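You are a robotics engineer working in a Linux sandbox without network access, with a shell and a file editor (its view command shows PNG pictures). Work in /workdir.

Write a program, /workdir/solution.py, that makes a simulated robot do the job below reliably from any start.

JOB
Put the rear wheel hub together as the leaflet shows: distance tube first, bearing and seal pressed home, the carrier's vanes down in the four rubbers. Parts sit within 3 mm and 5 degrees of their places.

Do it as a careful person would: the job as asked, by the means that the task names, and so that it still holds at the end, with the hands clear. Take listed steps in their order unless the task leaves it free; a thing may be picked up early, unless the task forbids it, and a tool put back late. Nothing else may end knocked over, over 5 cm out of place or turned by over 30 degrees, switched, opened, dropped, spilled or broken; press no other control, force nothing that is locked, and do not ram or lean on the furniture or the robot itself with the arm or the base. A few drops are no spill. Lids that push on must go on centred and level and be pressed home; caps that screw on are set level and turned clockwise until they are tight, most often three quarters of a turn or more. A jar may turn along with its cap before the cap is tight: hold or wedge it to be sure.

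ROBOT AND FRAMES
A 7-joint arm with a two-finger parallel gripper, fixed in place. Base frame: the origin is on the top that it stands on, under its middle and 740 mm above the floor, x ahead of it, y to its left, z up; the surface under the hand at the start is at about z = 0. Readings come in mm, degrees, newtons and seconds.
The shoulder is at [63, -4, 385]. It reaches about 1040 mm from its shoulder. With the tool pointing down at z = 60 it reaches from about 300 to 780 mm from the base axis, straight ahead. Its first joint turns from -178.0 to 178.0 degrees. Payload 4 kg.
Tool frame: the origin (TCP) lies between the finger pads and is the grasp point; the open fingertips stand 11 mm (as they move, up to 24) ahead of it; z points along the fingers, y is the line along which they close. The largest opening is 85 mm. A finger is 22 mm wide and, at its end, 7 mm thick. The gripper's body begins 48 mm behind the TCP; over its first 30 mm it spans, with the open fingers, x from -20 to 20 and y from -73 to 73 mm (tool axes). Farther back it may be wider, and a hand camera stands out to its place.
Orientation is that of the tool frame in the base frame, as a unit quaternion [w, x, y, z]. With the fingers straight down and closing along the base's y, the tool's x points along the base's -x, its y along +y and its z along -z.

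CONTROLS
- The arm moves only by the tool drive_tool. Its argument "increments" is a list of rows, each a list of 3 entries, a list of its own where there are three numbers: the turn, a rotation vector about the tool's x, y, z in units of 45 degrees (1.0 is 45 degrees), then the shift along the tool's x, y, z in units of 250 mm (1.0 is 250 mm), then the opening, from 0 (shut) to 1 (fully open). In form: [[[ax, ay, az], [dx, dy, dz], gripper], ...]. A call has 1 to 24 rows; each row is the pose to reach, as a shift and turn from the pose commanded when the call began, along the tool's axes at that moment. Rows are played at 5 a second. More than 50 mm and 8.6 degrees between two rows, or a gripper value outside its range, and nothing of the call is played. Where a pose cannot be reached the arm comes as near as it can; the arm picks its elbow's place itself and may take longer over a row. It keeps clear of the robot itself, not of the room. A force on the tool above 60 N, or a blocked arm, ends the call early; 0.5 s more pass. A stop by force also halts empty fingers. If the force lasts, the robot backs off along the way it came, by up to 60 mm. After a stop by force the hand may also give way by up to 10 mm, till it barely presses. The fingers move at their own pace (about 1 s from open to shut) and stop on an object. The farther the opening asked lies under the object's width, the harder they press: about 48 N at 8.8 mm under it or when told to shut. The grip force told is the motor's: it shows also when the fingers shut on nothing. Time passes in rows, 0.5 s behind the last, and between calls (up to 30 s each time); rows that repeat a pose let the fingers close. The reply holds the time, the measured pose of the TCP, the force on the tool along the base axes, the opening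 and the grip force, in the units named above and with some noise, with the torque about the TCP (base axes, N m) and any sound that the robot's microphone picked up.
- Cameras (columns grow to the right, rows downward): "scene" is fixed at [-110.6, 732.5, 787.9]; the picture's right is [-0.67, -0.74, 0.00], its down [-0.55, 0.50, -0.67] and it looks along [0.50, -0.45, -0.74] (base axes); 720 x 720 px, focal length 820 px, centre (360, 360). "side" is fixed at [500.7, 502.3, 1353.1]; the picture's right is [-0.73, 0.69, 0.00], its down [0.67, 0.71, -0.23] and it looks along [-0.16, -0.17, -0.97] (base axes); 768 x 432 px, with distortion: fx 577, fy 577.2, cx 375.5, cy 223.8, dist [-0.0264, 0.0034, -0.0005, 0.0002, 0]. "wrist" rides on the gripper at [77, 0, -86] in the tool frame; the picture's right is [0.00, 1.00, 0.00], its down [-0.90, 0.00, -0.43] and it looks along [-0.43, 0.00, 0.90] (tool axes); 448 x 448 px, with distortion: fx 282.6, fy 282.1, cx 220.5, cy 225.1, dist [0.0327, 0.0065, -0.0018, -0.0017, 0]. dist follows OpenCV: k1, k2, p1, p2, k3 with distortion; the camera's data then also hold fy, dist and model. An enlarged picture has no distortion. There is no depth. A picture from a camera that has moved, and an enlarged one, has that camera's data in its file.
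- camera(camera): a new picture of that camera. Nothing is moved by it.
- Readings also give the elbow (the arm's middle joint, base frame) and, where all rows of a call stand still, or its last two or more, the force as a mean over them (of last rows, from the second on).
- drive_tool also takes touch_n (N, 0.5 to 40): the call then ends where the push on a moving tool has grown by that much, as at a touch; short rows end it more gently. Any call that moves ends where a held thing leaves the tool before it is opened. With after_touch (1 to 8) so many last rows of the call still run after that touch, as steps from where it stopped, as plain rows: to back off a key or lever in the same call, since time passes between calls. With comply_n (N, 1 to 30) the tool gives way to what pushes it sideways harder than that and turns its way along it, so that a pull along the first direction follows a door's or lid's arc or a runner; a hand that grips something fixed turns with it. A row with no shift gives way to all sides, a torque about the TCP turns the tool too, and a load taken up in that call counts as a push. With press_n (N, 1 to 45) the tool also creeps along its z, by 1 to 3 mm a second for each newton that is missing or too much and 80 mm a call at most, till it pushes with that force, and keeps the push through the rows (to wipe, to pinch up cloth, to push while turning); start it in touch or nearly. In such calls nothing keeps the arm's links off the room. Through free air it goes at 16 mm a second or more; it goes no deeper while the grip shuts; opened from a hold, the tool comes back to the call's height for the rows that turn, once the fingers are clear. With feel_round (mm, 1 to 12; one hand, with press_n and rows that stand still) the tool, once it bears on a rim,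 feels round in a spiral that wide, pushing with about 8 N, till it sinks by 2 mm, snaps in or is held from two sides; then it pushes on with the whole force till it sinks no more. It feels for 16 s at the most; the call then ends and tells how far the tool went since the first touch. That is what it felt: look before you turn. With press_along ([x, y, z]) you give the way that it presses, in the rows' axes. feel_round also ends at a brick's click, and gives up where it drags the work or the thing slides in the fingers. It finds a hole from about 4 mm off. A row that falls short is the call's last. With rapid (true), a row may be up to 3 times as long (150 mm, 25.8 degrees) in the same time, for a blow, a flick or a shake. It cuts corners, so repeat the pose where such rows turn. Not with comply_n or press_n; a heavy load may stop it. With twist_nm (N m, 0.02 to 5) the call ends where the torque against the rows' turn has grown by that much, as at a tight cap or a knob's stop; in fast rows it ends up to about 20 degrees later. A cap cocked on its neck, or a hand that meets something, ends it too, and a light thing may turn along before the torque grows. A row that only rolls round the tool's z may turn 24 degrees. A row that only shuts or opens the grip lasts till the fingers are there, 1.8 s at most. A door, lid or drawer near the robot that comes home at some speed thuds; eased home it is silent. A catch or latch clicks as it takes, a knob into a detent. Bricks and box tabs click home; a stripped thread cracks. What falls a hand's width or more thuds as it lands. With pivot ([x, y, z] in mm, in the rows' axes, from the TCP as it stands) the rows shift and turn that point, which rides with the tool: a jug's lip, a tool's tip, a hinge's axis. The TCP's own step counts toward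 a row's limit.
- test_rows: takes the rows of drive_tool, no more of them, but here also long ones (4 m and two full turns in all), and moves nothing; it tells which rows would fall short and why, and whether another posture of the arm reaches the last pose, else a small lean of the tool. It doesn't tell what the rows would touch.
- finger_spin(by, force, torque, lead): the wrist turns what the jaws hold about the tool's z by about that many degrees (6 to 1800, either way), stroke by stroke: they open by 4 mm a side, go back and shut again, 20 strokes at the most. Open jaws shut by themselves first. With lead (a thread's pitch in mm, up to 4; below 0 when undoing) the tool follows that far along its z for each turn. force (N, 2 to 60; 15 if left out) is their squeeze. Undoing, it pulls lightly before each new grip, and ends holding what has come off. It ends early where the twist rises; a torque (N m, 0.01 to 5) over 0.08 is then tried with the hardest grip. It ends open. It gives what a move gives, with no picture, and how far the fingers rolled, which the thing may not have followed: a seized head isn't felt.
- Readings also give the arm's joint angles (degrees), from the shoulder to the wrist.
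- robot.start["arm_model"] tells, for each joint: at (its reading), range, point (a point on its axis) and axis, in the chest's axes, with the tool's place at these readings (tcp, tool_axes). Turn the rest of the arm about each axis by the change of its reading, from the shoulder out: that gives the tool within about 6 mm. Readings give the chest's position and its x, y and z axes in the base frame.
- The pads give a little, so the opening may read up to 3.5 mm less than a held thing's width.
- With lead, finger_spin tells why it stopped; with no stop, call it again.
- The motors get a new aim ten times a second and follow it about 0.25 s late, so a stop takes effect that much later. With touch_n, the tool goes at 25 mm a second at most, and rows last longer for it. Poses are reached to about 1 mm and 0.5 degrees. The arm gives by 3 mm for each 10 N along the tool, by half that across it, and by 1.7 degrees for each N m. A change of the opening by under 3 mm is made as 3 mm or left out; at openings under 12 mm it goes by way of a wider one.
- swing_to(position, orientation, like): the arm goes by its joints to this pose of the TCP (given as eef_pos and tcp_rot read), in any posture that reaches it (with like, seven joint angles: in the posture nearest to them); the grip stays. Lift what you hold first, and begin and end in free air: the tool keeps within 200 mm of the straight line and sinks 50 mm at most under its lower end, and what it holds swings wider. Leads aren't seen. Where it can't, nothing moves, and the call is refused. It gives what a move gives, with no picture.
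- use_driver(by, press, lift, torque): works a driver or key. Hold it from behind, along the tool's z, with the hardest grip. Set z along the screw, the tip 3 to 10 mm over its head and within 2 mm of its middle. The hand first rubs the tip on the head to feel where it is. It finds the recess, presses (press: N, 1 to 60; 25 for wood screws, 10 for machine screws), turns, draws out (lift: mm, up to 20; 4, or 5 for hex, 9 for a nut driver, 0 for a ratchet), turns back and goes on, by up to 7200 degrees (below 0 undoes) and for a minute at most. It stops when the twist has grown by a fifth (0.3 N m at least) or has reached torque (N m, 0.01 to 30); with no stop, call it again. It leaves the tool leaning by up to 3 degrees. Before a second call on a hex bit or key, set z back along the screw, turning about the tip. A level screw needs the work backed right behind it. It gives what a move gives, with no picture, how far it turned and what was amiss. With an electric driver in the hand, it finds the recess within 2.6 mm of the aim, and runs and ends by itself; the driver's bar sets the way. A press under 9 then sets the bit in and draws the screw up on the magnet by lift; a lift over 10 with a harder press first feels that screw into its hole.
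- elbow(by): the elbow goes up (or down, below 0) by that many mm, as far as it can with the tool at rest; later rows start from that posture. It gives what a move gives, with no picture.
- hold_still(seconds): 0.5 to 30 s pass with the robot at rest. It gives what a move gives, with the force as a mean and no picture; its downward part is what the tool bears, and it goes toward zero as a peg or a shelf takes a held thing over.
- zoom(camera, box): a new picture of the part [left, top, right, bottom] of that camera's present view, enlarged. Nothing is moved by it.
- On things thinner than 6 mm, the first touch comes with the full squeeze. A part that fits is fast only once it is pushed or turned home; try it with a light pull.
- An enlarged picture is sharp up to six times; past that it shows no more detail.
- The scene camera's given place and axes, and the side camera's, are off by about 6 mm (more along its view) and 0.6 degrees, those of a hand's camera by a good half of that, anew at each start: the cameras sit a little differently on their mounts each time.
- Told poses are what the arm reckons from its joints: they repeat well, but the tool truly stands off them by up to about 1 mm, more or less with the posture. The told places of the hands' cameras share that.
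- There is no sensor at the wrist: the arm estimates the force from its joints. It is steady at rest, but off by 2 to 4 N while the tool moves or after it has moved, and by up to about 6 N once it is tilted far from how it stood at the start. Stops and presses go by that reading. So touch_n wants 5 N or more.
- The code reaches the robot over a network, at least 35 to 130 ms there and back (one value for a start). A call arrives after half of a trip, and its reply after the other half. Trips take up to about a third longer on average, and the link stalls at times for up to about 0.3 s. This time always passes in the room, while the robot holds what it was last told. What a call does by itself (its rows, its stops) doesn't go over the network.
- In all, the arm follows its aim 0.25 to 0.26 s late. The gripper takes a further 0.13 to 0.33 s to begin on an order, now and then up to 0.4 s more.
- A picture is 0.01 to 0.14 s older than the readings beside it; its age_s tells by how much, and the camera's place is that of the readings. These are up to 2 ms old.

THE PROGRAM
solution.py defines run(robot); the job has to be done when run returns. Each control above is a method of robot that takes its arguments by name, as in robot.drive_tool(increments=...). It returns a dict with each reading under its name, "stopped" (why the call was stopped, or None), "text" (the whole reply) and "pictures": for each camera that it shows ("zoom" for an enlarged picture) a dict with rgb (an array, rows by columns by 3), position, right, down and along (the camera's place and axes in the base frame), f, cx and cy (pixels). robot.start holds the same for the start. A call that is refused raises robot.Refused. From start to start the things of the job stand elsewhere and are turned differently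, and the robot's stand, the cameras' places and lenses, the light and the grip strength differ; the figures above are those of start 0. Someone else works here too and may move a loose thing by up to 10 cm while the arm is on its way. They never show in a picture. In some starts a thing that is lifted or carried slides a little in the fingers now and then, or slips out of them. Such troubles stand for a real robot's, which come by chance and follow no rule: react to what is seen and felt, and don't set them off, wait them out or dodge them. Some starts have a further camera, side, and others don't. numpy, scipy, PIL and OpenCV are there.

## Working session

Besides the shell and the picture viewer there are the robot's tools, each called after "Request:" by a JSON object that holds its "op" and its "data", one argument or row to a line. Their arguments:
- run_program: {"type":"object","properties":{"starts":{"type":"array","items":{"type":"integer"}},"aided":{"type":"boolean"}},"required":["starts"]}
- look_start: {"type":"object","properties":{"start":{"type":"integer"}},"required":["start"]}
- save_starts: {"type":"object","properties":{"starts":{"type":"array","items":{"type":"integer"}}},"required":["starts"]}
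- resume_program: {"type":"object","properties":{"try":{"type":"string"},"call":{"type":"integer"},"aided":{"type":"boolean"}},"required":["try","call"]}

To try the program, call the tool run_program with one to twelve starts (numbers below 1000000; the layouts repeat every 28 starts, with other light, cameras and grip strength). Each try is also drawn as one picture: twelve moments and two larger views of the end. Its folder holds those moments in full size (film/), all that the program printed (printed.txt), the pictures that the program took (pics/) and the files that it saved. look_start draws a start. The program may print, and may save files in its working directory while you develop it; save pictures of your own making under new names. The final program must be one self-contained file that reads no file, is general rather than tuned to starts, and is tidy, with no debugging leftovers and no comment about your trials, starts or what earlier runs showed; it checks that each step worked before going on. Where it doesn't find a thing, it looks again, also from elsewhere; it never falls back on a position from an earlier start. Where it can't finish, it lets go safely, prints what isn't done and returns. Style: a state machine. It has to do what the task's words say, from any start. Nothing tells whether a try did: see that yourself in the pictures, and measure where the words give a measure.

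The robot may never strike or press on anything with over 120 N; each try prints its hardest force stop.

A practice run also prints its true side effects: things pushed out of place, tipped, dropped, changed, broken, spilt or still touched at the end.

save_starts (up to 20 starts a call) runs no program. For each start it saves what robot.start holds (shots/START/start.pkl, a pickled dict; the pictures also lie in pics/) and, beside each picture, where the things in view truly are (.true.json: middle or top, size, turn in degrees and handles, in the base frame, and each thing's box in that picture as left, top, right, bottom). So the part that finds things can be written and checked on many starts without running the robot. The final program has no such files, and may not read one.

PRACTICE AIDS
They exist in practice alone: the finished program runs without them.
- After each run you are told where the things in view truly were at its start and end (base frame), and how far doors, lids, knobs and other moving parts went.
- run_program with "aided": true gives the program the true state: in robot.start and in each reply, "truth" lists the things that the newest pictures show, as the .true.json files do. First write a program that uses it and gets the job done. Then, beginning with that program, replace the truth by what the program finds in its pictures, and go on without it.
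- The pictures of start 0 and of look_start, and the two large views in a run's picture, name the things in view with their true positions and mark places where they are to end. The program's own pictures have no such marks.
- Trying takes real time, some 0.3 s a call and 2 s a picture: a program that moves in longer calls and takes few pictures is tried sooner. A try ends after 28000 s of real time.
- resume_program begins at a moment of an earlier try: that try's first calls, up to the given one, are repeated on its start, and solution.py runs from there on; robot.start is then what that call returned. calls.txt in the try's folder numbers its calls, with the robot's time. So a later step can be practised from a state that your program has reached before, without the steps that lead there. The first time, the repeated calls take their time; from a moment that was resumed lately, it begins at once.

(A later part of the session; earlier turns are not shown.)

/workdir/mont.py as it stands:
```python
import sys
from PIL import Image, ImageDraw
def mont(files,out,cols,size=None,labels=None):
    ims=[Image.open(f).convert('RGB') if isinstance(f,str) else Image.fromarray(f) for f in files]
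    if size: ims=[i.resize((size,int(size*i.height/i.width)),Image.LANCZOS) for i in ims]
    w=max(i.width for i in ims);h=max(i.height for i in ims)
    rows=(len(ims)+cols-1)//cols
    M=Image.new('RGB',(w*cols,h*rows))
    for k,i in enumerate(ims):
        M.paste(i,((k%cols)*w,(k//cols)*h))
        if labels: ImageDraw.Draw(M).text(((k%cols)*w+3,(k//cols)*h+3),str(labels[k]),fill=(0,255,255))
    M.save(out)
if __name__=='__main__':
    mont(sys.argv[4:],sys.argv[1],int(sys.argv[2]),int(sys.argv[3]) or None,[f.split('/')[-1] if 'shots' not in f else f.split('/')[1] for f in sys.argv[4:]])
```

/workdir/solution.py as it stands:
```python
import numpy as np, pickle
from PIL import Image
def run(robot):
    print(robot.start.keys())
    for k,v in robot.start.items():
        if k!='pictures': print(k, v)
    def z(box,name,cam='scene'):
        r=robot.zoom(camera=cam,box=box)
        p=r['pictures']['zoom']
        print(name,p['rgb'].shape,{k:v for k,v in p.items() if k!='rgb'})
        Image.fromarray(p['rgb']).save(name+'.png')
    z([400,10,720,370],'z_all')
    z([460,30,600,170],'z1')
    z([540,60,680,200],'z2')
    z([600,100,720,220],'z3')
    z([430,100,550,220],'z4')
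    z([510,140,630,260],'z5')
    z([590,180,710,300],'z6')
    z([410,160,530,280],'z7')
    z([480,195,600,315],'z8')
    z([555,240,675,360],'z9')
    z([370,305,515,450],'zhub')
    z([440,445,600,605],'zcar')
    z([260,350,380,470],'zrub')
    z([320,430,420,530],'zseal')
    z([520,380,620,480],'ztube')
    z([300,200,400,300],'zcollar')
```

View /workdir/runs/002_start0/film.png

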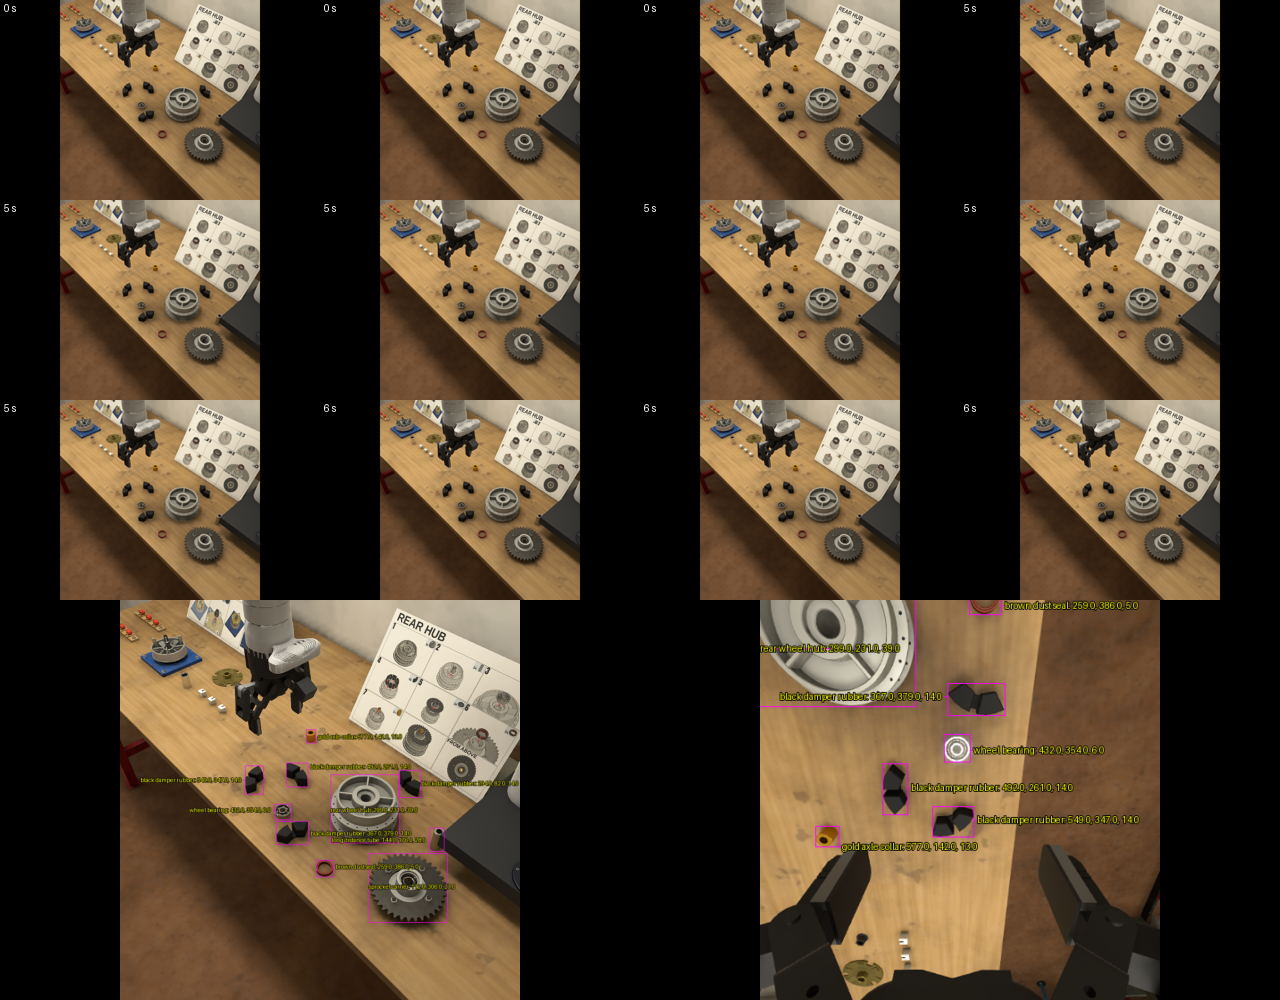

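```bash
cd /workdir; cat > lib0.py <<'E'
import numpy as np, pickle, time
from scipy.spatial.transform import Rotation as Rot
from PIL import Image
def q2R(q): return Rot.from_quat([q[1],q[2],q[3],q[0]]).as_matrix()
def R2q(R):
    x,y,z,w=Rot.from_matrix(R).as_quat(); return [w,x,y,z]
def Rz(d): return Rot.from_euler('z',d,degrees=True).as_matrix()
def Ry(d): return Rot.from_euler('y',d,degrees=True).as_matrix()
def Rx(d): return Rot.from_euler('x',d,degrees=True).as_matrix()
DOWN=np.diag([-1.,1,-1])
def down(yaw,pitch=0): return Rz(yaw)@DOWN@Ry(pitch)
class Arm:
    def __init__(s,robot):
        s.robot=robot; s.r=robot.start; s.g=s.r['grip_width']/85 if s.r['grip_width']<84 else 1.0
        s.sync(); s.n=0
    def sync(s):
        s.p=np.array(s.r['eef_pos'],float); s.R=q2R(s.r['tcp_rot'])
    @property
    def pos(s): return np.array(s.r['eef_pos'],float)
    @property
    def rot(s): return q2R(s.r['tcp_rot'])
    def rows(s,p,R,g,step=45,hold=0):
        d=s.R.T@(np.array(p)-s.p); w=Rot.from_matrix(s.R.T@R).as_rotvec(degrees=True)
        n=max(1,int(np.ceil(max(np.linalg.norm(d)/step,np.linalg.norm(w)/8))))
        return d,w,n
    def go(s,p,R=None,g=None,step=45,hold=0,**kw):
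        R=s.R if R is None else R
        if g is not None: s.g=float(np.clip(g/85,0,1))
        while True:
            d,w,n=s.rows(p,R,s.g,step)
            m=min(n,24-hold)
            rows=[[(w*k/n/45).tolist(),(d*k/n/250).tolist(),s.g] for k in range(1,m+1)]
            rows+=[rows[-1]]*hold
            t=time.time()
            s.r=s.robot.drive_tool(increments=rows,**kw)
            s.dt=time.time()-t
            s.p=s.p+s.R@d*m/n; s.R=s.R@Rot.from_rotvec(w*m/n,degrees=True).as_matrix()
            if s.r['stopped'] or 'press_n' in kw: s.sync(); break
            if m==n: break
        return s.r
    def show(s,tag=''):
        r=s.r; print(tag,'t',r['clock'],'pos',r['eef_pos'],'cmd',s.p.round(1),'F',r['ft_force'],'T',r['wrist_torque'],'w',r['grip_width'],r['grip_force'],'q',r['joint angles'],r['stopped'],r['text'][r['text'].find('chest axes'):][70:400].replace('\n',' | '))
    def keep(s,name,p):
        Image.fromarray(p['rgb']).save(name+'.png')
        pickle.dump(dict(pic={k:v for k,v in p.items() if k!='rgb'},eef=s.r['eef_pos'],rot=s.r['tcp_rot']),open(name+'.pkl','wb'))
        return p
    def pic(s,name,cam='wrist'):
        s.r=s.robot.camera(camera=cam); return s.keep(name,s.r['pictures'][cam])
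    def zoomat(s,name,cam,P,size):
        c=s.robot.start['pictures'][cam]
        if cam=='wrist':
            pos=s.pos+s.rot@np.array([77,0,-86.]); A=np.array([[0,1,0],[-.9026,0,-.4305],[-.4305,0,.9026]])@s.rot.T
        else: pos=c['position']; A=np.array([c['right'],c['down'],c['along']])
        v=A@(np.array(P)-pos); u=np.array([c['cx'],c['cy']])+c['f']*v[:2]/v[2]; h=c['f']*size/2/v[2]
        s.r=s.robot.zoom(camera=cam,box=[float(u[0]-h),float(u[1]-h),float(u[0]+h),float(u[1]+h)])
        return s.keep(name,s.r['pictures']['zoom'])
def truth(r,name): return [t for t in r['truth'] if name in t['name']]
E
cat > e1.py <<'E'
def run(robot):
    a=Arm(robot)
    def lookat(P,yaw,dist,pitch):
        R=down(yaw,pitch)
        cam=np.array(P)-dist*(R@np.array([-.4305,0,.9026]))
        return cam-R@np.array([77,0,-86.]),R
    r=a.go(a.p+[0,0,5]); print(r['text'], r.keys(), {k:type(v) for k,v in r['pictures'].items()}, type(r['pictures']), a.dt)
    a.zoomat('hand0','scene',a.pos+[0,0,110],330)
    a.go(a.p,down(-42)); a.show()
    a.zoomat('hand1','scene',a.pos+[0,0,110],330)
    a.go(a.p,down(48)); a.show()
    a.zoomat('hand2','scene',a.pos+[0,0,110],330)
    a.go(a.p,down(48),g=0,hold=6); a.show()
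    a.zoomat('hand3','scene',a.pos+[0,0,50],160)
    a.pic('wshut')
    a.go(a.p,down(-42)); a.show()
    a.zoomat('hand4','scene',a.pos+[0,0,50],160)
    a.go(a.p,down(-42),g=85,hold=6); a.show()
    a.zoomat('hand5','scene',a.pos+[0,0,50],160)
    H=[299,231,70]
    for k,(yaw,pitch) in enumerate([(38,0),(38,25),(128,0),(218,0)]):
        a.go(*lookat(H,yaw,190,pitch)); a.show()
        a.pic(f'hubw{k}'); a.zoomat(f'hub{k}','wrist',H,170); a.zoomat(f'hubc{k}','wrist',H,70)
    a.go(a.p+[0,0,40])
    H=[367,379,14]
    for k,(yaw,pitch) in enumerate([(165,25),(165,0),(75,0),(-15,0)]):
        a.go(*lookat(H,yaw,190,pitch)); a.show()
        a.zoomat(f'rub{k}','wrist',H,100)
    a.go(a.p+[0,0,80])
    H=[112,306,40]
    for k,(yaw,pitch) in enumerate([(160,0),(160,25),(200,-20)]):
        a.go(*lookat(H,yaw,200,pitch)); a.show()
        a.zoomat(f'car{k}','wrist',H,170); a.zoomat(f'carc{k}','wrist',H,70)
E
cat lib0.py e1.py > solution.py
```

```text
(no output)
```

Request:
{"op": "run_program", "data": {
  "starts": [0],
  "aided": true
}}

```text
start 0: the program crashed; ended at 1 s after 2 calls; force stops 0; side effects: none; picture: runs/003_start0/film.png
truly, at the start (base frame, mm): rear wheel hub middle [299.0, 231.0, 39.0], turned -96.0 degrees; long distance tube middle [144.0, 176.0, 28.0], turned 48.0 degrees; sprocket carrier middle [112.0, 306.0, 27.0], turned 6.0 degrees; gold axle collar middle [577.0, 142.0, 13.0], turned -50.0 degrees; black damper rubber middle [367.0, 379.0, 14.0], turned -15.0 degrees; black damper rubber middle [294.0, 82.0, 14.0], turned 77.0 degrees; black damper rubber middle [492.0, 261.0, 14.0], turned -90.0 degrees; black damper rubber middle [549.0, 347.0, 14.0], turned 28.0 degrees; wheel bearing middle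 [432.0, 354.0, 6.0], turned 5.0 degrees; brown dust seal middle [259.0, 386.0, 5.0], turned -133.0 degrees
truly, at the end (base frame, mm): rear wheel hub middle [299.0, 231.0, 39.0], turned -96.0 degrees; long distance tube middle [144.0, 176.0, 28.0], turned 48.0 degrees; sprocket carrier middle [112.0, 306.0, 27.0], turned 6.0 degrees; gold axle collar middle [577.0, 142.0, 13.0], turned -50.0 degrees; black damper rubber middle [367.0, 379.0, 14.0], turned -15.0 degrees; black damper rubber middle [294.0, 82.0, 14.0], turned 77.0 degrees; black damper rubber middle [492.0, 261.0, 14.0], turned -90.0 degrees; black damper rubber middle [549.0, 347.0, 14.0], turned 28.0 degrees; wheel bearing middle [432.0, 354.0, 6.0], turned 5.0 degrees; brown dust seal middle [259.0, 386.0, 5.0], turned -133.0 degrees
clock: 1.3
eef_pos: [424.1, 353.6, 279.8]
tcp_rot: [0.0, -0.001, 1.0, -0.001]
ft_force: [0.8, 0.6, -0.4]
wrist_torque: [-0.1, 0.0, -0.03]
grip_width: 85.2
grip_force: 0.1
joint angles: [38.9, 33.6, -8.3, 84.6, 5.3, 62.2, 131.8]
elbow: [244.0, 141.9, 736.1]
joints allow a turn about the tool's z of: [360.0, -90.0]
chest position: [0.1, -0.0, 384.8]
chest axes: [[1.0, 0.0, 0.0], [0.0, 1.0, 0.0], [0.0, 0.0, 1.0]] dict_keys(['stopped', 'text', 'clock', 'eef_pos', 'tcp_rot', 'ft_force', 'wrist_torque', 'grip_width', 'grip_force', 'joint angles', 'elbow', "joints allow a turn about the tool's z of", 'chest position', 'chest axes', 'truth', 'pictures']) {} <class 'dict'> 0.6033482551574707
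Traceback (most recent call last):
  File "solution.py", line 65, in run
    a.zoomat('hand0','scene',a.pos+[0,0,110],330)
    ~~~~~~~~^^^^^^^^^^^^^^^^^^^^^^^^^^^^^^^^^^^^^
  File "solution.py", line 55, in zoomat
    s.r=s.robot.zoom(camera=cam,box=[float(u[0]-h),float(u[1]-h),float(u[0]+h),float(u[1]+h)])
        ~~~~~~~~~~~~^^^^^^^^^^^^^^^^^^^^^^^^^^^^^^^^^^^^^^^^^^^^^^^^^^^^^^^^^^^^^^^^^^^^^^^^^^
Refused: -68.88887600885948 is not a number from 0 to 720
```

```bash
cd /workdir; R=$(ls -d runs/* | tail -1); echo $R; cat $R/printed.txt; cat $R/calls.txt | head -20; ls $R $R/pics
```

```text
runs/003_start0
clock: 1.3
eef_pos: [424.1, 353.6, 279.8]
tcp_rot: [0.0, -0.001, 1.0, -0.001]
ft_force: [0.8, 0.6, -0.4]
wrist_torque: [-0.1, 0.0, -0.03]
grip_width: 85.2
grip_force: 0.1
joint angles: [38.9, 33.6, -8.3, 84.6, 5.3, 62.2, 131.8]
elbow: [244.0, 141.9, 736.1]
joints allow a turn about the tool's z of: [360.0, -90.0]
chest position: [0.1, -0.0, 384.8]
chest axes: [[1.0, 0.0, 0.0], [0.0, 1.0, 0.0], [0.0, 0.0, 1.0]] dict_keys(['stopped', 'text', 'clock', 'eef_pos', 'tcp_rot', 'ft_force', 'wrist_torque', 'grip_width', 'grip_force', 'joint angles', 'elbow', "joints allow a turn about the tool's z of", 'chest position', 'chest axes', 'truth', 'pictures']) {} <class 'dict'> 0.6033482551574707
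Traceback (most recent call last):
  File "solution.py", line 65, in run
    a.zoomat('hand0','scene',a.pos+[0,0,110],330)
    ~~~~~~~~^^^^^^^^^^^^^^^^^^^^^^^^^^^^^^^^^^^^^
  File "solution.py", line 55, in zoomat
    s.r=s.robot.zoom(camera=cam,box=[float(u[0]-h),float(u[1]-h),float(u[0]+h),float(u[1]+h)])
        ~~~~~~~~~~~~^^^^^^^^^^^^^^^^^^^^^^^^^^^^^^^^^^^^^^^^^^^^^^^^^^^^^^^^^^^^^^^^^^^^^^^^^^
Refused: -68.88887600885948 is not a number from 0 to 720
1 1.3 s drive_tool
runs/003_start0:
calls.txt
film
film.png
pics
printed.txt
solution.py

runs/003_start0/pics:
000_scene.json
000_scene.png
000_side.json
000_side.png
000_wrist.json
000_wrist.png
```

```bash
cd /workdir; python3 - <<'E'
s=open('lib0.py').read()
s=s.replace("        s.r=s.robot.zoom(camera=cam,box","        H,W=c['rgb'].shape[:2]; h=min(h,H/2-.01); u=np.clip(u,[h,h],[W-h,H-h])\n        s.r=s.robot.zoom(camera=cam,box")
open('lib0.py','w').write(s)
s=open('e1.py').read()
s=s.replace("r=a.go(a.p+[0,0,5]); print(r['text'], r.keys(), {k:type(v) for k,v in r['pictures'].items()}, type(r['pictures']), a.dt)","a.go([424,353,170])")
open('e1.py','w').write(s)
E
cat lib0.py e1.py > solution.py
```

```text
(no output)
```

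Request:
{"op": "run_program", "data": {
  "starts": [0],
  "aided": true
}}

```text
start 0: the program crashed; ended at 1 s after 2 calls; force stops 0; side effects: none; picture: runs/004_start0/film.png
truly, at the start (base frame, mm): rear wheel hub middle [299.0, 231.0, 39.0], turned -96.0 degrees; long distance tube middle [144.0, 176.0, 28.0], turned 48.0 degrees; sprocket carrier middle [112.0, 306.0, 27.0], turned 6.0 degrees; gold axle collar middle [577.0, 142.0, 13.0], turned -50.0 degrees; black damper rubber middle [367.0, 379.0, 14.0], turned -15.0 degrees; black damper rubber middle [294.0, 82.0, 14.0], turned 77.0 degrees; black damper rubber middle [492.0, 261.0, 14.0], turned -90.0 degrees; black damper rubber middle [549.0, 347.0, 14.0], turned 28.0 degrees; wheel bearing middle [432.0, 354.0, 6.0], turned 5.0 degrees; brown dust seal middle [259.0, 386.0, 5.0], turned -133.0 degrees
truly, at the end (base frame, mm): rear wheel hub middle [299.0, 231.0, 39.0], turned -96.0 degrees; long distance tube middle [144.0, 176.0, 28.0], turned 48.0 degrees; sprocket carrier middle [112.0, 306.0, 27.0], turned 6.0 degrees; gold axle collar middle [577.0, 142.0, 13.0], turned -50.0 degrees; black damper rubber middle [367.0, 379.0, 14.0], turned -15.0 degrees; black damper rubber middle [294.0, 82.0, 14.0], turned 77.0 degrees; black damper rubber middle [492.0, 261.0, 14.0], turned -90.0 degrees; black damper rubber middle [549.0, 347.0, 14.0], turned 28.0 degrees; wheel bearing middle [432.0, 354.0, 6.0], turned 5.0 degrees; brown dust seal middle [259.0, 386.0, 5.0], turned -133.0 degrees; leaflet middle [360.0, -87.0, 133.0], turned -180.0 degrees; white guide shoe middle [830.0, 246.0, 9.0], turned -90.0 degrees
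Traceback (most recent call last):
  File "solution.py", line 66, in run
    a.zoomat('hand0','scene',a.pos+[0,0,110],330)
    ~~~~~~~~^^^^^^^^^^^^^^^^^^^^^^^^^^^^^^^^^^^^^
  File "solution.py", line 57, in zoomat
    return s.keep(name,s.r['pictures']['zoom'])
           ~~~~~~^^^^^^^^^^^^^^^^^^^^^^^^^^^^^^
  File "solution.py", line 45, in keep
    pickle.dump(dict(pic={k:v for k,v in p.items() if k!='rgb'},eef=s.r['eef_pos'],rot=s.r['tcp_rot']),open(name+'.pkl','wb'))
                                                                    ~~~^^^^^^^^^^^
KeyError: 'eef_pos'
```

```bash
cd /workdir; R=$(ls -d runs/* | tail -1); echo $R; cat $R/printed.txt; ls $R
```

```text
runs/004_start0
Traceback (most recent call last):
  File "solution.py", line 66, in run
    a.zoomat('hand0','scene',a.pos+[0,0,110],330)
    ~~~~~~~~^^^^^^^^^^^^^^^^^^^^^^^^^^^^^^^^^^^^^
  File "solution.py", line 57, in zoomat
    return s.keep(name,s.r['pictures']['zoom'])
           ~~~~~~^^^^^^^^^^^^^^^^^^^^^^^^^^^^^^
  File "solution.py", line 45, in keep
    pickle.dump(dict(pic={k:v for k,v in p.items() if k!='rgb'},eef=s.r['eef_pos'],rot=s.r['tcp_rot']),open(name+'.pkl','wb'))
                                                                    ~~~^^^^^^^^^^^
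KeyError: 'eef_pos'
calls.txt
film
film.png
hand0.png
pics
printed.txt
solution.py
```

```bash
cd /workdir; python3 - <<'E'
s=open('lib0.py').read()
s=s.replace("s.r=s.robot.camera(camera=cam); return s.keep(name,s.r['pictures'][cam])","r=s.robot.camera(camera=cam); s.last=r; return s.keep(name,r['pictures'][cam])")
s=s.replace("s.r=s.robot.zoom(","r=s.last=s.robot.zoom(").replace("s.keep(name,s.r['pictures']['zoom'])","s.keep(name,r['pictures']['zoom'])")
open('lib0.py','w').write(s)
s=open('e1.py').read()
s=s.replace("    a.go(a.p,down(-42)); a.show()\n    a.zoomat('hand1'","    print(a.last['text'],a.last.keys())\n    a.go(a.p,down(-42)); a.show()\n    a.zoomat('hand1'")
s=s.replace("a.pic('wshut')","a.pic('wshut'); print(a.last['text'],a.last.keys())")
open('e1.py','w').write(s)
E
cat lib0.py e1.py > solution.py
```

```text
(no output)
```

Request:
{"op": "run_program", "data": {
  "starts": [0],
  "aided": true
}}

```text
start 0: the program ran to its end; ended at 50 s after 48 calls; force stops 0; side effects: none; picture: runs/005_start0/film.png
truly, at the start (base frame, mm): rear wheel hub middle [299.0, 231.0, 39.0], turned -96.0 degrees; long distance tube middle [144.0, 176.0, 28.0], turned 48.0 degrees; sprocket carrier middle [112.0, 306.0, 27.0], turned 6.0 degrees; gold axle collar middle [577.0, 142.0, 13.0], turned -50.0 degrees; black damper rubber middle [367.0, 379.0, 14.0], turned -15.0 degrees; black damper rubber middle [294.0, 82.0, 14.0], turned 77.0 degrees; black damper rubber middle [492.0, 261.0, 14.0], turned -90.0 degrees; black damper rubber middle [549.0, 347.0, 14.0], turned 28.0 degrees; wheel bearing middle [432.0, 354.0, 6.0], turned 5.0 degrees; brown dust seal middle [259.0, 386.0, 5.0], turned -133.0 degrees
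truly, at the end (base frame, mm): rear wheel hub middle [299.0, 231.0, 39.0], turned -96.0 degrees; long distance tube middle [144.0, 176.0, 28.0], turned 48.0 degrees; sprocket carrier middle [112.0, 306.0, 27.0], turned 6.0 degrees; gold axle collar middle [577.0, 142.0, 13.0], turned -50.0 degrees; black damper rubber middle [367.0, 379.0, 14.0], turned -15.0 degrees; black damper rubber middle [294.0, 82.0, 14.0], turned 77.0 degrees; black damper rubber middle [492.0, 261.0, 14.0], turned -90.0 degrees; black damper rubber middle [549.0, 347.0, 14.0], turned 28.0 degrees; wheel bearing middle [432.0, 354.0, 6.0], turned 5.0 degrees; brown dust seal middle [259.0, 386.0, 5.0], turned -133.0 degrees

 t 6.6 pos [423.7, 353.0, 170.0] cmd [424. 353. 170.] F [0.2, -0.6, -0.2] T [0.15, 0.09, 0.03] w 85.2 0.1 q [29.9, 44.6, -23.3, 91.5, 21.6, 48.4, 166.4] None 
 t 10.1 pos [423.8, 353.1, 170.3] cmd [424. 353. 170.] F [0.3, -0.7, -0.3] T [0.16, 0.12, 0.04] w 0.0 33.8 q [30.0, 44.5, -23.2, 91.5, 21.6, 48.4, 166.3] None 
taken dict_keys(['stopped', 'text', 'taken', 'truth', 'pictures'])
 t 13.8 pos [424.4, 353.3, 170.2] cmd [424. 353. 170.] F [-0.3, -0.3, 0.4] T [0.08, 0.05, 0.11] w 0.0 33.7 q [43.9, 42.0, 0.0, 92.0, -0.1, 46.2, 94.2] None 
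 t 17.3 pos [424.5, 353.3, 170.1] cmd [424. 353. 170.] F [-0.3, -0.4, 0.5] T [0.09, 0.04, 0.11] w 85.2 0.1 q [43.9, 42.0, -0.1, 92.0, 0.0, 46.1, 94.3] None 
 t 20.5 pos [294.9, 228.3, 155.5] cmd [295.2 228.  155.5] F [1.8, 0.3, 0.9] T [-0.02, 0.28, -0.1] w 85.2 0.1 q [29.3, 30.5, -19.4, 127.5, 23.5, 25.0, 150.5] None 
 t 22.4 pos [323.8, 250.4, 149.0] cmd [324.  250.6 149.5] F [0.6, 0.4, 0.9] T [0.01, 0.05, 0.14] w 85.2 0.1 q [27.0, 48.9, -24.1, 95.8, 15.5, 64.4, 160.5] None 
 t 26.5 pos [301.4, 228.2, 155.5] cmd [302.  227.2 155.5] F [0.3, 0.2, 2.0] T [-0.02, 0.11, -0.02] w 85.2 0.0 q [4.2, 99.9, -115.7, 125.0, 82.7, 117.3, 175.2] None 
 t 27.8 pos [301.3, 228.2, 155.5] cmd [302.8 234.  155.5] F [0.1, 0.7, 2.2] T [-0.06, 0.06, -0.03] w 85.2 0.0 q [4.3, 99.8, -115.6, 124.9, 82.6, 117.3, 175.7] None 
 t 31.4 pos [452.4, 183.6, 94.9] cmd [336.3 387.2  93.5] F [0.3, -0.1, 2.1] T [0.25, 0.06, 0.15] w 85.2 0.1 q [2.4, 83.0, -75.5, 86.3, 75.5, 101.4, 164.5] None 
 t 32.9 pos [439.2, 149.5, 101.6] cmd [371.6 377.8  99.5] F [0.3, 0.9, -1.0] T [-0.12, 0.08, -0.04] w 85.2 0.1 q [-20.7, 82.5, -84.8, 112.5, 85.0, 83.3, 160.4] None 
 t 36.2 pos [437.0, 155.6, 101.7] cmd [365.8 374.4  99.5] F [0.4, -2.0, 1.0] T [0.25, 0.04, 0.07] w 85.2 0.0 q [-19.3, 78.5, -80.7, 112.2, 82.6, 78.3, 70.0] None 
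 t 39.3 pos [443.5, 158.2, 101.0] cmd [362.4 380.2  99.5] F [-1.3, -1.8, 1.1] T [0.27, -0.19, 0.03] w 85.2 0.1 q [-18.2, 74.0, -75.5, 111.0, 79.7, 72.1, -17.5] None 
 t 45.5 pos [381.0, 405.8, 131.3] cmd [120.6 302.9 134.5] F [1.4, -1.4, 1.4] T [0.35, 0.21, 0.0] w 85.2 0.0 q [16.8, 83.6, -89.2, 88.5, 83.5, 90.7, 141.4] None 
 t 47.2 pos [396.9, 442.3, 124.7] cmd [ 82.2 316.8 129.5] F [0.6, 0.3, 0.1] T [-0.07, -0.03, 0.13] w 85.2 0.1 q [39.7, 86.0, -78.3, 39.9, 73.3, 111.2, 166.9] None 
 t 49.6 pos [396.2, 389.9, 123.9] cmd [150.4 320.  125.7] F [0.5, -0.5, -0.1] T [0.12, 0.06, -0.01] w 85.2 0.0 q [7.8, 93.5, -100.3, 94.0, 90.4, 91.8, 175.4] None
```

```bash
cd /workdir; R=$(ls -d runs/* | tail -1); echo $R; cat $R/printed.txt; ls $R
```

```text
runs/005_start0
2.16 times; it has an f, cx and cy of its own dict_keys(['stopped', 'text', '2.16 times; it has an f, cx and cy of its own', 'truth', 'pictures'])
 t 3.3 pos [424.3, 353.0, 170.1] cmd [424. 353. 170.] F [-0.1, -1.2, 0.9] T [0.19, 0.02, 0.08] w 85.2 0.1 q [46.0, 41.9, 3.3, 92.0, -3.1, 46.3, 96.7] None 
 t 6.6 pos [423.7, 353.0, 170.0] cmd [424. 353. 170.] F [0.2, -0.6, -0.2] T [0.15, 0.09, 0.03] w 85.2 0.1 q [29.9, 44.6, -23.3, 91.5, 21.6, 48.4, 166.4] None 
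 t 10.1 pos [423.8, 353.1, 170.3] cmd [424. 353. 170.] F [0.3, -0.7, -0.3] T [0.16, 0.12, 0.04] w 0.0 33.8 q [30.0, 44.5, -23.2, 91.5, 21.6, 48.4, 166.3] None 
taken dict_keys(['stopped', 'text', 'taken', 'truth', 'pictures'])
 t 13.8 pos [424.4, 353.3, 170.2] cmd [424. 353. 170.] F [-0.3, -0.3, 0.4] T [0.08, 0.05, 0.11] w 0.0 33.7 q [43.9, 42.0, 0.0, 92.0, -0.1, 46.2, 94.2] None 
 t 17.3 pos [424.5, 353.3, 170.1] cmd [424. 353. 170.] F [-0.3, -0.4, 0.5] T [0.09, 0.04, 0.11] w 85.2 0.1 q [43.9, 42.0, -0.1, 92.0, 0.0, 46.1, 94.3] None 
 t 20.5 pos [294.9, 228.3, 155.5] cmd [295.2 228.  155.5] F [1.8, 0.3, 0.9] T [-0.02, 0.28, -0.1] w 85.2 0.1 q [29.3, 30.5, -19.4, 127.5, 23.5, 25.0, 150.5] None 
 t 22.4 pos [323.8, 250.4, 149.0] cmd [324.  250.6 149.5] F [0.6, 0.4, 0.9] T [0.01, 0.05, 0.14] w 85.2 0.1 q [27.0, 48.9, -24.1, 95.8, 15.5, 64.4, 160.5] None 
 t 26.5 pos [301.4, 228.2, 155.5] cmd [302.  227.2 155.5] F [0.3, 0.2, 2.0] T [-0.02, 0.11, -0.02] w 85.2 0.0 q [4.2, 99.9, -115.7, 125.0, 82.7, 117.3, 175.2] None 
 t 27.8 pos [301.3, 228.2, 155.5] cmd [302.8 234.  155.5] F [0.1, 0.7, 2.2] T [-0.06, 0.06, -0.03] w 85.2 0.0 q [4.3, 99.8, -115.6, 124.9, 82.6, 117.3, 175.7] None 
 t 31.4 pos [452.4, 183.6, 94.9] cmd [336.3 387.2  93.5] F [0.3, -0.1, 2.1] T [0.25, 0.06, 0.15] w 85.2 0.1 q [2.4, 83.0, -75.5, 86.3, 75.5, 101.4, 164.5] None 
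 t 32.9 pos [439.2, 149.5, 101.6] cmd [371.6 377.8  99.5] F [0.3, 0.9, -1.0] T [-0.12, 0.08, -0.04] w 85.2 0.1 q [-20.7, 82.5, -84.8, 112.5, 85.0, 83.3, 160.4] None 
 t 36.2 pos [437.0, 155.6, 101.7] cmd [365.8 374.4  99.5] F [0.4, -2.0, 1.0] T [0.25, 0.04, 0.07] w 85.2 0.0 q [-19.3, 78.5, -80.7, 112.2, 82.6, 78.3, 70.0] None 
 t 39.3 pos [443.5, 158.2, 101.0] cmd [362.4 380.2  99.5] F [-1.3, -1.8, 1.1] T [0.27, -0.19, 0.03] w 85.2 0.1 q [-18.2, 74.0, -75.5, 111.0, 79.7, 72.1, -17.5] None 
 t 45.5 pos [381.0, 405.8, 131.3] cmd [120.6 302.9 134.5] F [1.4, -1.4, 1.4] T [0.35, 0.21, 0.0] w 85.2 0.0 q [16.8, 83.6, -89.2, 88.5, 83.5, 90.7, 141.4] None 
 t 47.2 pos [396.9, 442.3, 124.7] cmd [ 82.2 316.8 129.5] F [0.6, 0.3, 0.1] T [-0.07, -0.03, 0.13] w 85.2 0.1 q [39.7, 86.0, -78.3, 39.9, 73.3, 111.2, 166.9] None 
 t 49.6 pos [396.2, 389.9, 123.9] cmd [150.4 320.  125.7] F [0.5, -0.5, -0.1] T [0.12, 0.06, -0.01] w 85.2 0.0 q [7.8, 93.5, -100.3, 94.0, 90.4, 91.8, 175.4] None 
calls.txt
car0.pkl
car0.png
car1.pkl
car1.png
car2.pkl
car2.png
carc0.pkl
carc0.png
carc1.pkl
carc1.png
carc2.pkl
carc2.png
film
film.png
hand0.pkl
hand0.png
hand1.pkl
hand1.png
hand2.pkl
hand2.png
hand3.pkl
hand3.png
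hand4.pkl
hand4.png
hand5.pkl
hand5.png
hub0.pkl
hub0.png
hub1.pkl
hub1.png
hub2.pkl
hub2.png
hub3.pkl
hub3.png
hubc0.pkl
hubc0.png
hubc1.pkl
hubc1.png
hubc2.pkl
hubc2.png
hubc3.pkl
hubc3.png
hubw0.pkl
hubw0.png
hubw1.pkl
hubw1.png
hubw2.pkl
hubw2.png
hubw3.pkl
hubw3.png
pics
printed.txt
rub0.pkl
rub0.png
rub1.pkl
rub1.png
rub2.pkl
rub2.png
rub3.pkl
rub3.png
solution.py
wshut.pkl
wshut.png
```

```bash
cd /workdir; R=runs/005_start0; python3 mont.py t/a.png 3 600 $R/hand[0-5].png; python3 mont.py t/b.png 4 448 $R/hubw{0,1}.png $R/wshut.png $R/hubw2.png $R/hub{0,1}.png $R/hubc{0,1}.png
```

```text
(no output)
```

View /workdir/t/a.png

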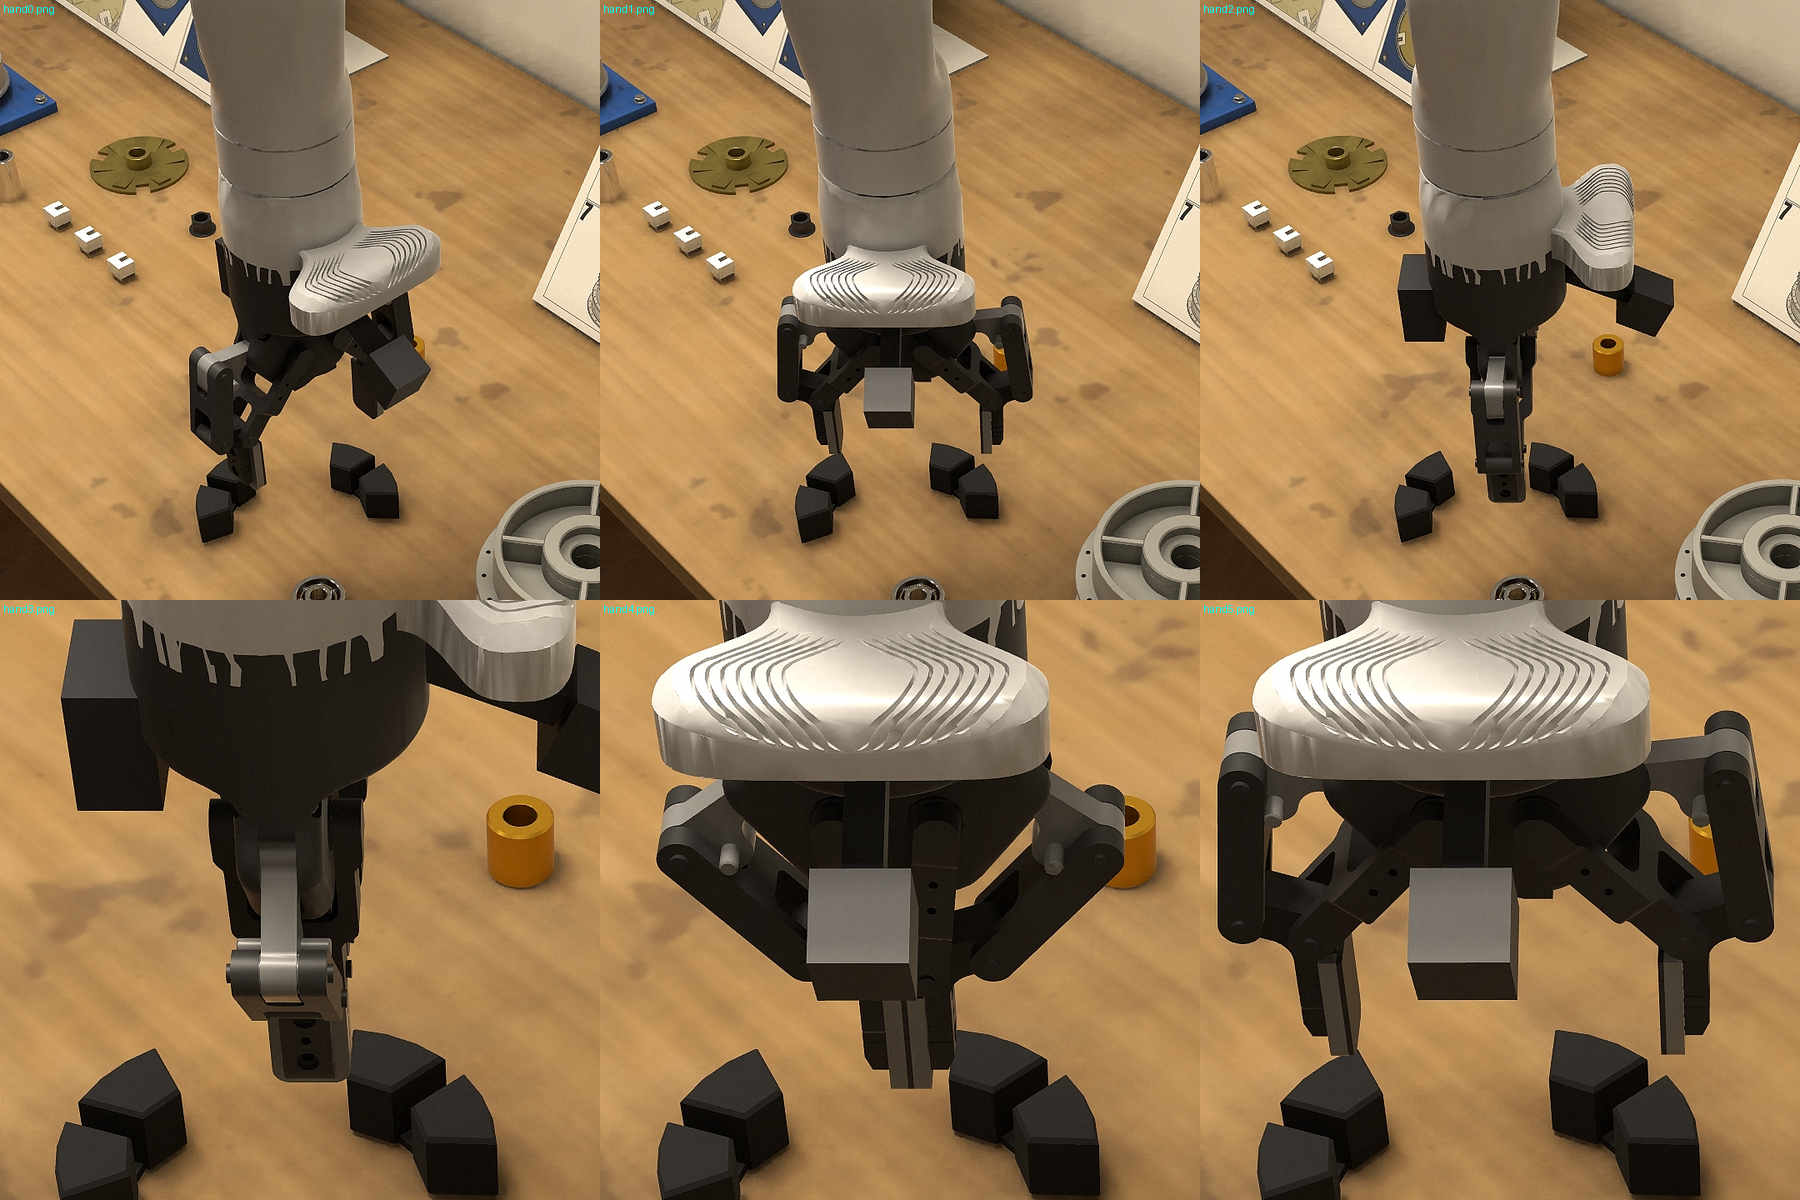

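View /workdir/t/b.png

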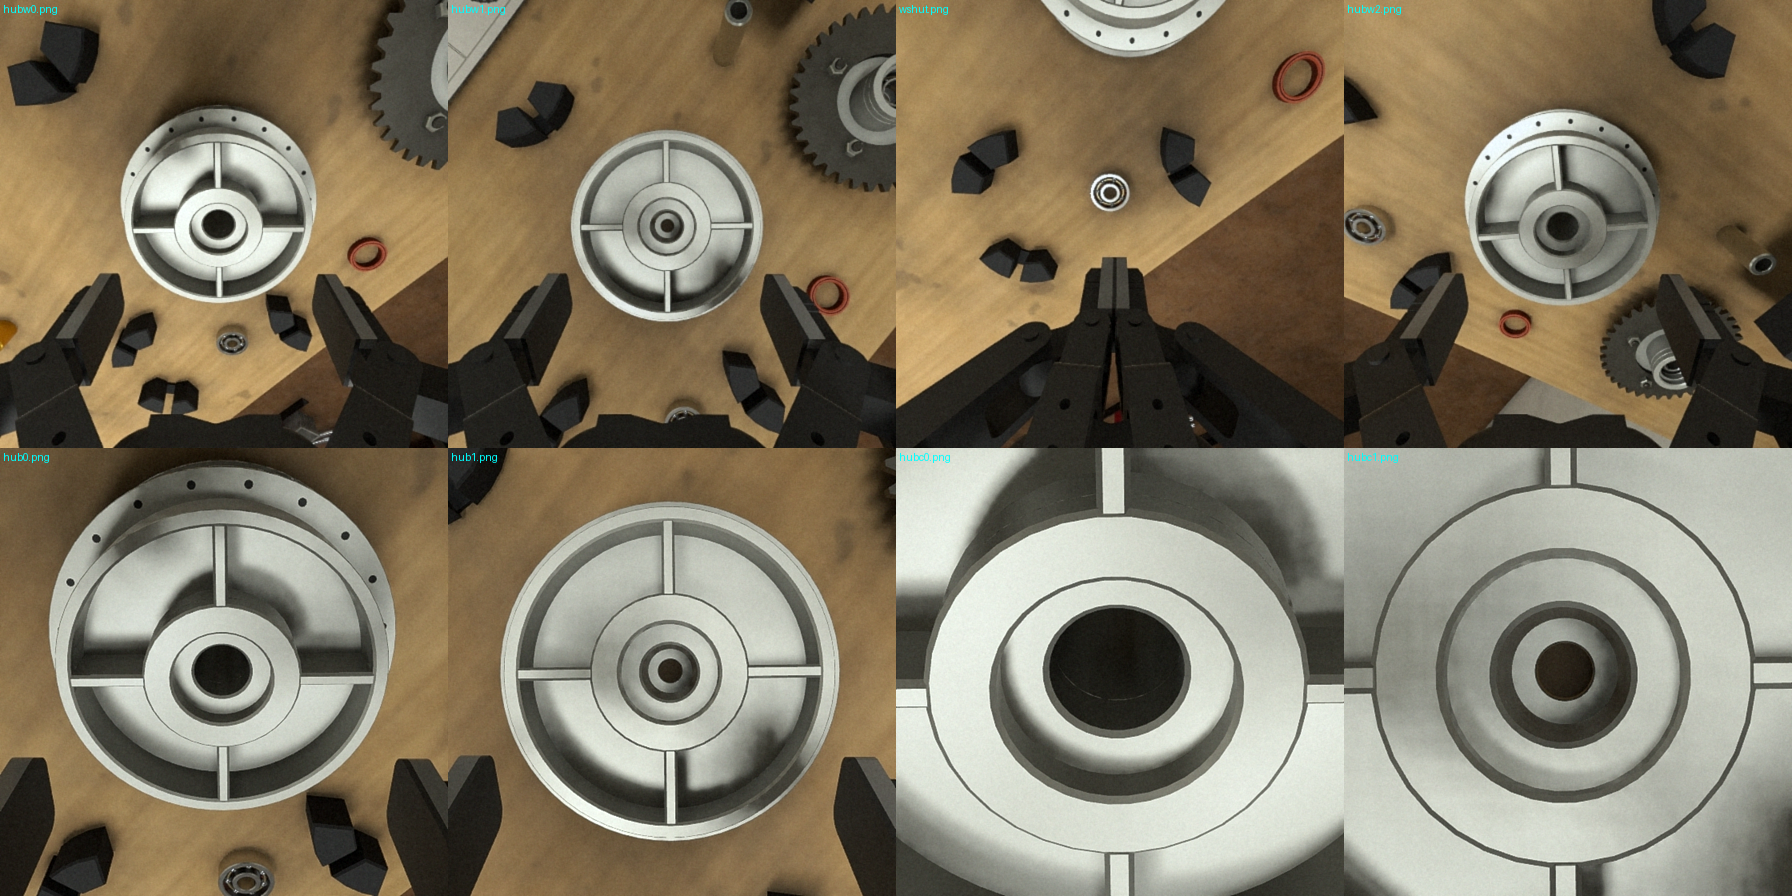

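```bash
cd /workdir; cat >> lib0.py <<'E'
AX=np.array([60.,0])
def wrap(a): return (a+180)%360-180
def azim(p): return np.degrees(np.arctan2(p[1]-AX[1],p[0]-AX[0]))
def split(R):
    z=R[:,2]; ax=np.cross([0,0,-1.],z); s=np.linalg.norm(ax)
    t=ax/s*np.arctan2(s,-z[2]) if s>1e-9 else np.zeros(3)
    M=Rot.from_rotvec(-t).as_matrix()@R@DOWN
    return t,np.degrees(np.arctan2(M[1,0],M[0,0]))
def travel(s,p,R,g=None,**kw):
    p=np.array(p,float)
    if g is not None: s.g=float(np.clip(g/85,0,1))
    t0,y0=split(s.R); t1,y1=split(R)
    a0=azim(s.p-309.5*s.R[:,2]); a1=azim(p-309.5*R[:,2])
    s0=wrap(y0-a0+180); q7=s.r['joint angles'][6]
    if abs(s0-q7)>180: s0+=360*np.sign(q7-s0)
    s1=wrap(y1-a1+180)
    dy=s1-s0+wrap(a1-a0)
    n=int(np.ceil(max(np.linalg.norm(p-s.p)/45,(abs(dy)+np.degrees(np.linalg.norm(t1-t0)))/8.3,1)))
    way=[(s.p+(p-s.p)*k/n,Rot.from_rotvec(t0+(t1-t0)*k/n).as_matrix()@down(y0+dy*k/n)) for k in range(1,n+1)]
    for i in range(0,n,20):
        ch=way[i:i+20]
        rows=[[(Rot.from_matrix(s.R.T@Rk).as_rotvec(degrees=True)/45).tolist(),(s.R.T@(pk-s.p)/250).tolist(),s.g] for pk,Rk in ch]
        s.r=s.robot.drive_tool(increments=rows,**kw); s.p,s.R=ch[-1]
        if s.r['stopped'] or np.linalg.norm(s.pos-s.p)>5: s.show('SHORT'); s.sync(); break
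Arm.travel=travel
def lookat(P,yaw,dist,pitch):
    R=down(yaw,pitch)
    cam=np.array(P)-dist*(R@np.array([-.4305,0,.9026]))
    return cam-R@np.array([77,0,-86.]),R
E
cat > e2.py <<'E'
def run(robot):
    a=Arm(robot)
    def views(name,H,L,size,size2=None):
        az=azim(H)
        for k,(sp,pitch,dist) in enumerate(L):
            a.travel(*lookat(H,az+180+sp,dist,pitch)); a.show(name)
            a.zoomat(f'{name}{k}','wrist',H,size)
            if size2: a.zoomat(f'{name}c{k}','wrist',H,size2)
    views('hub',[509,175,70],[(120,0,200),(60,0,200),(0,0,200),(-60,0,200),(-120,0,200),(0,25.5,200),(0,25.5,300),(0,-20,200),(90,25.5,200)],170,75)
    views('car',[626,379,40],[(0,0,220),(0,-25,220),(0,-45,200)],170,70)
    a.go(a.p+[0,0,100])
    views('seal',[677,146,5],[(0,0,170),(0,-25,170)],50)
    views('bear',[608,56,6],[(0,0,170),(0,25.5,170)],50)
    views('collar',[585,-4,13],[(0,0,170),(0,25.5,170)],50)
    views('tube',[486,21,40],[(0,0,170),(0,25.5,170)],60)
    views('rub',[401,-3,14],[(0,25.5,180),(0,0,180),(90,0,180),(-90,0,180),(-150,0,180),(38,0,180)],100)
    a.go(a.p+[0,0,200])
    a.travel(*lookat([150,0,80],180,400,0)); a.show(); a.pic('base0')
    a.travel(*lookat([150,0,80],180,400,-20)); a.show(); a.pic('base1')
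E
cat lib0.py e2.py > solution.py
```

```text
(no output)
```

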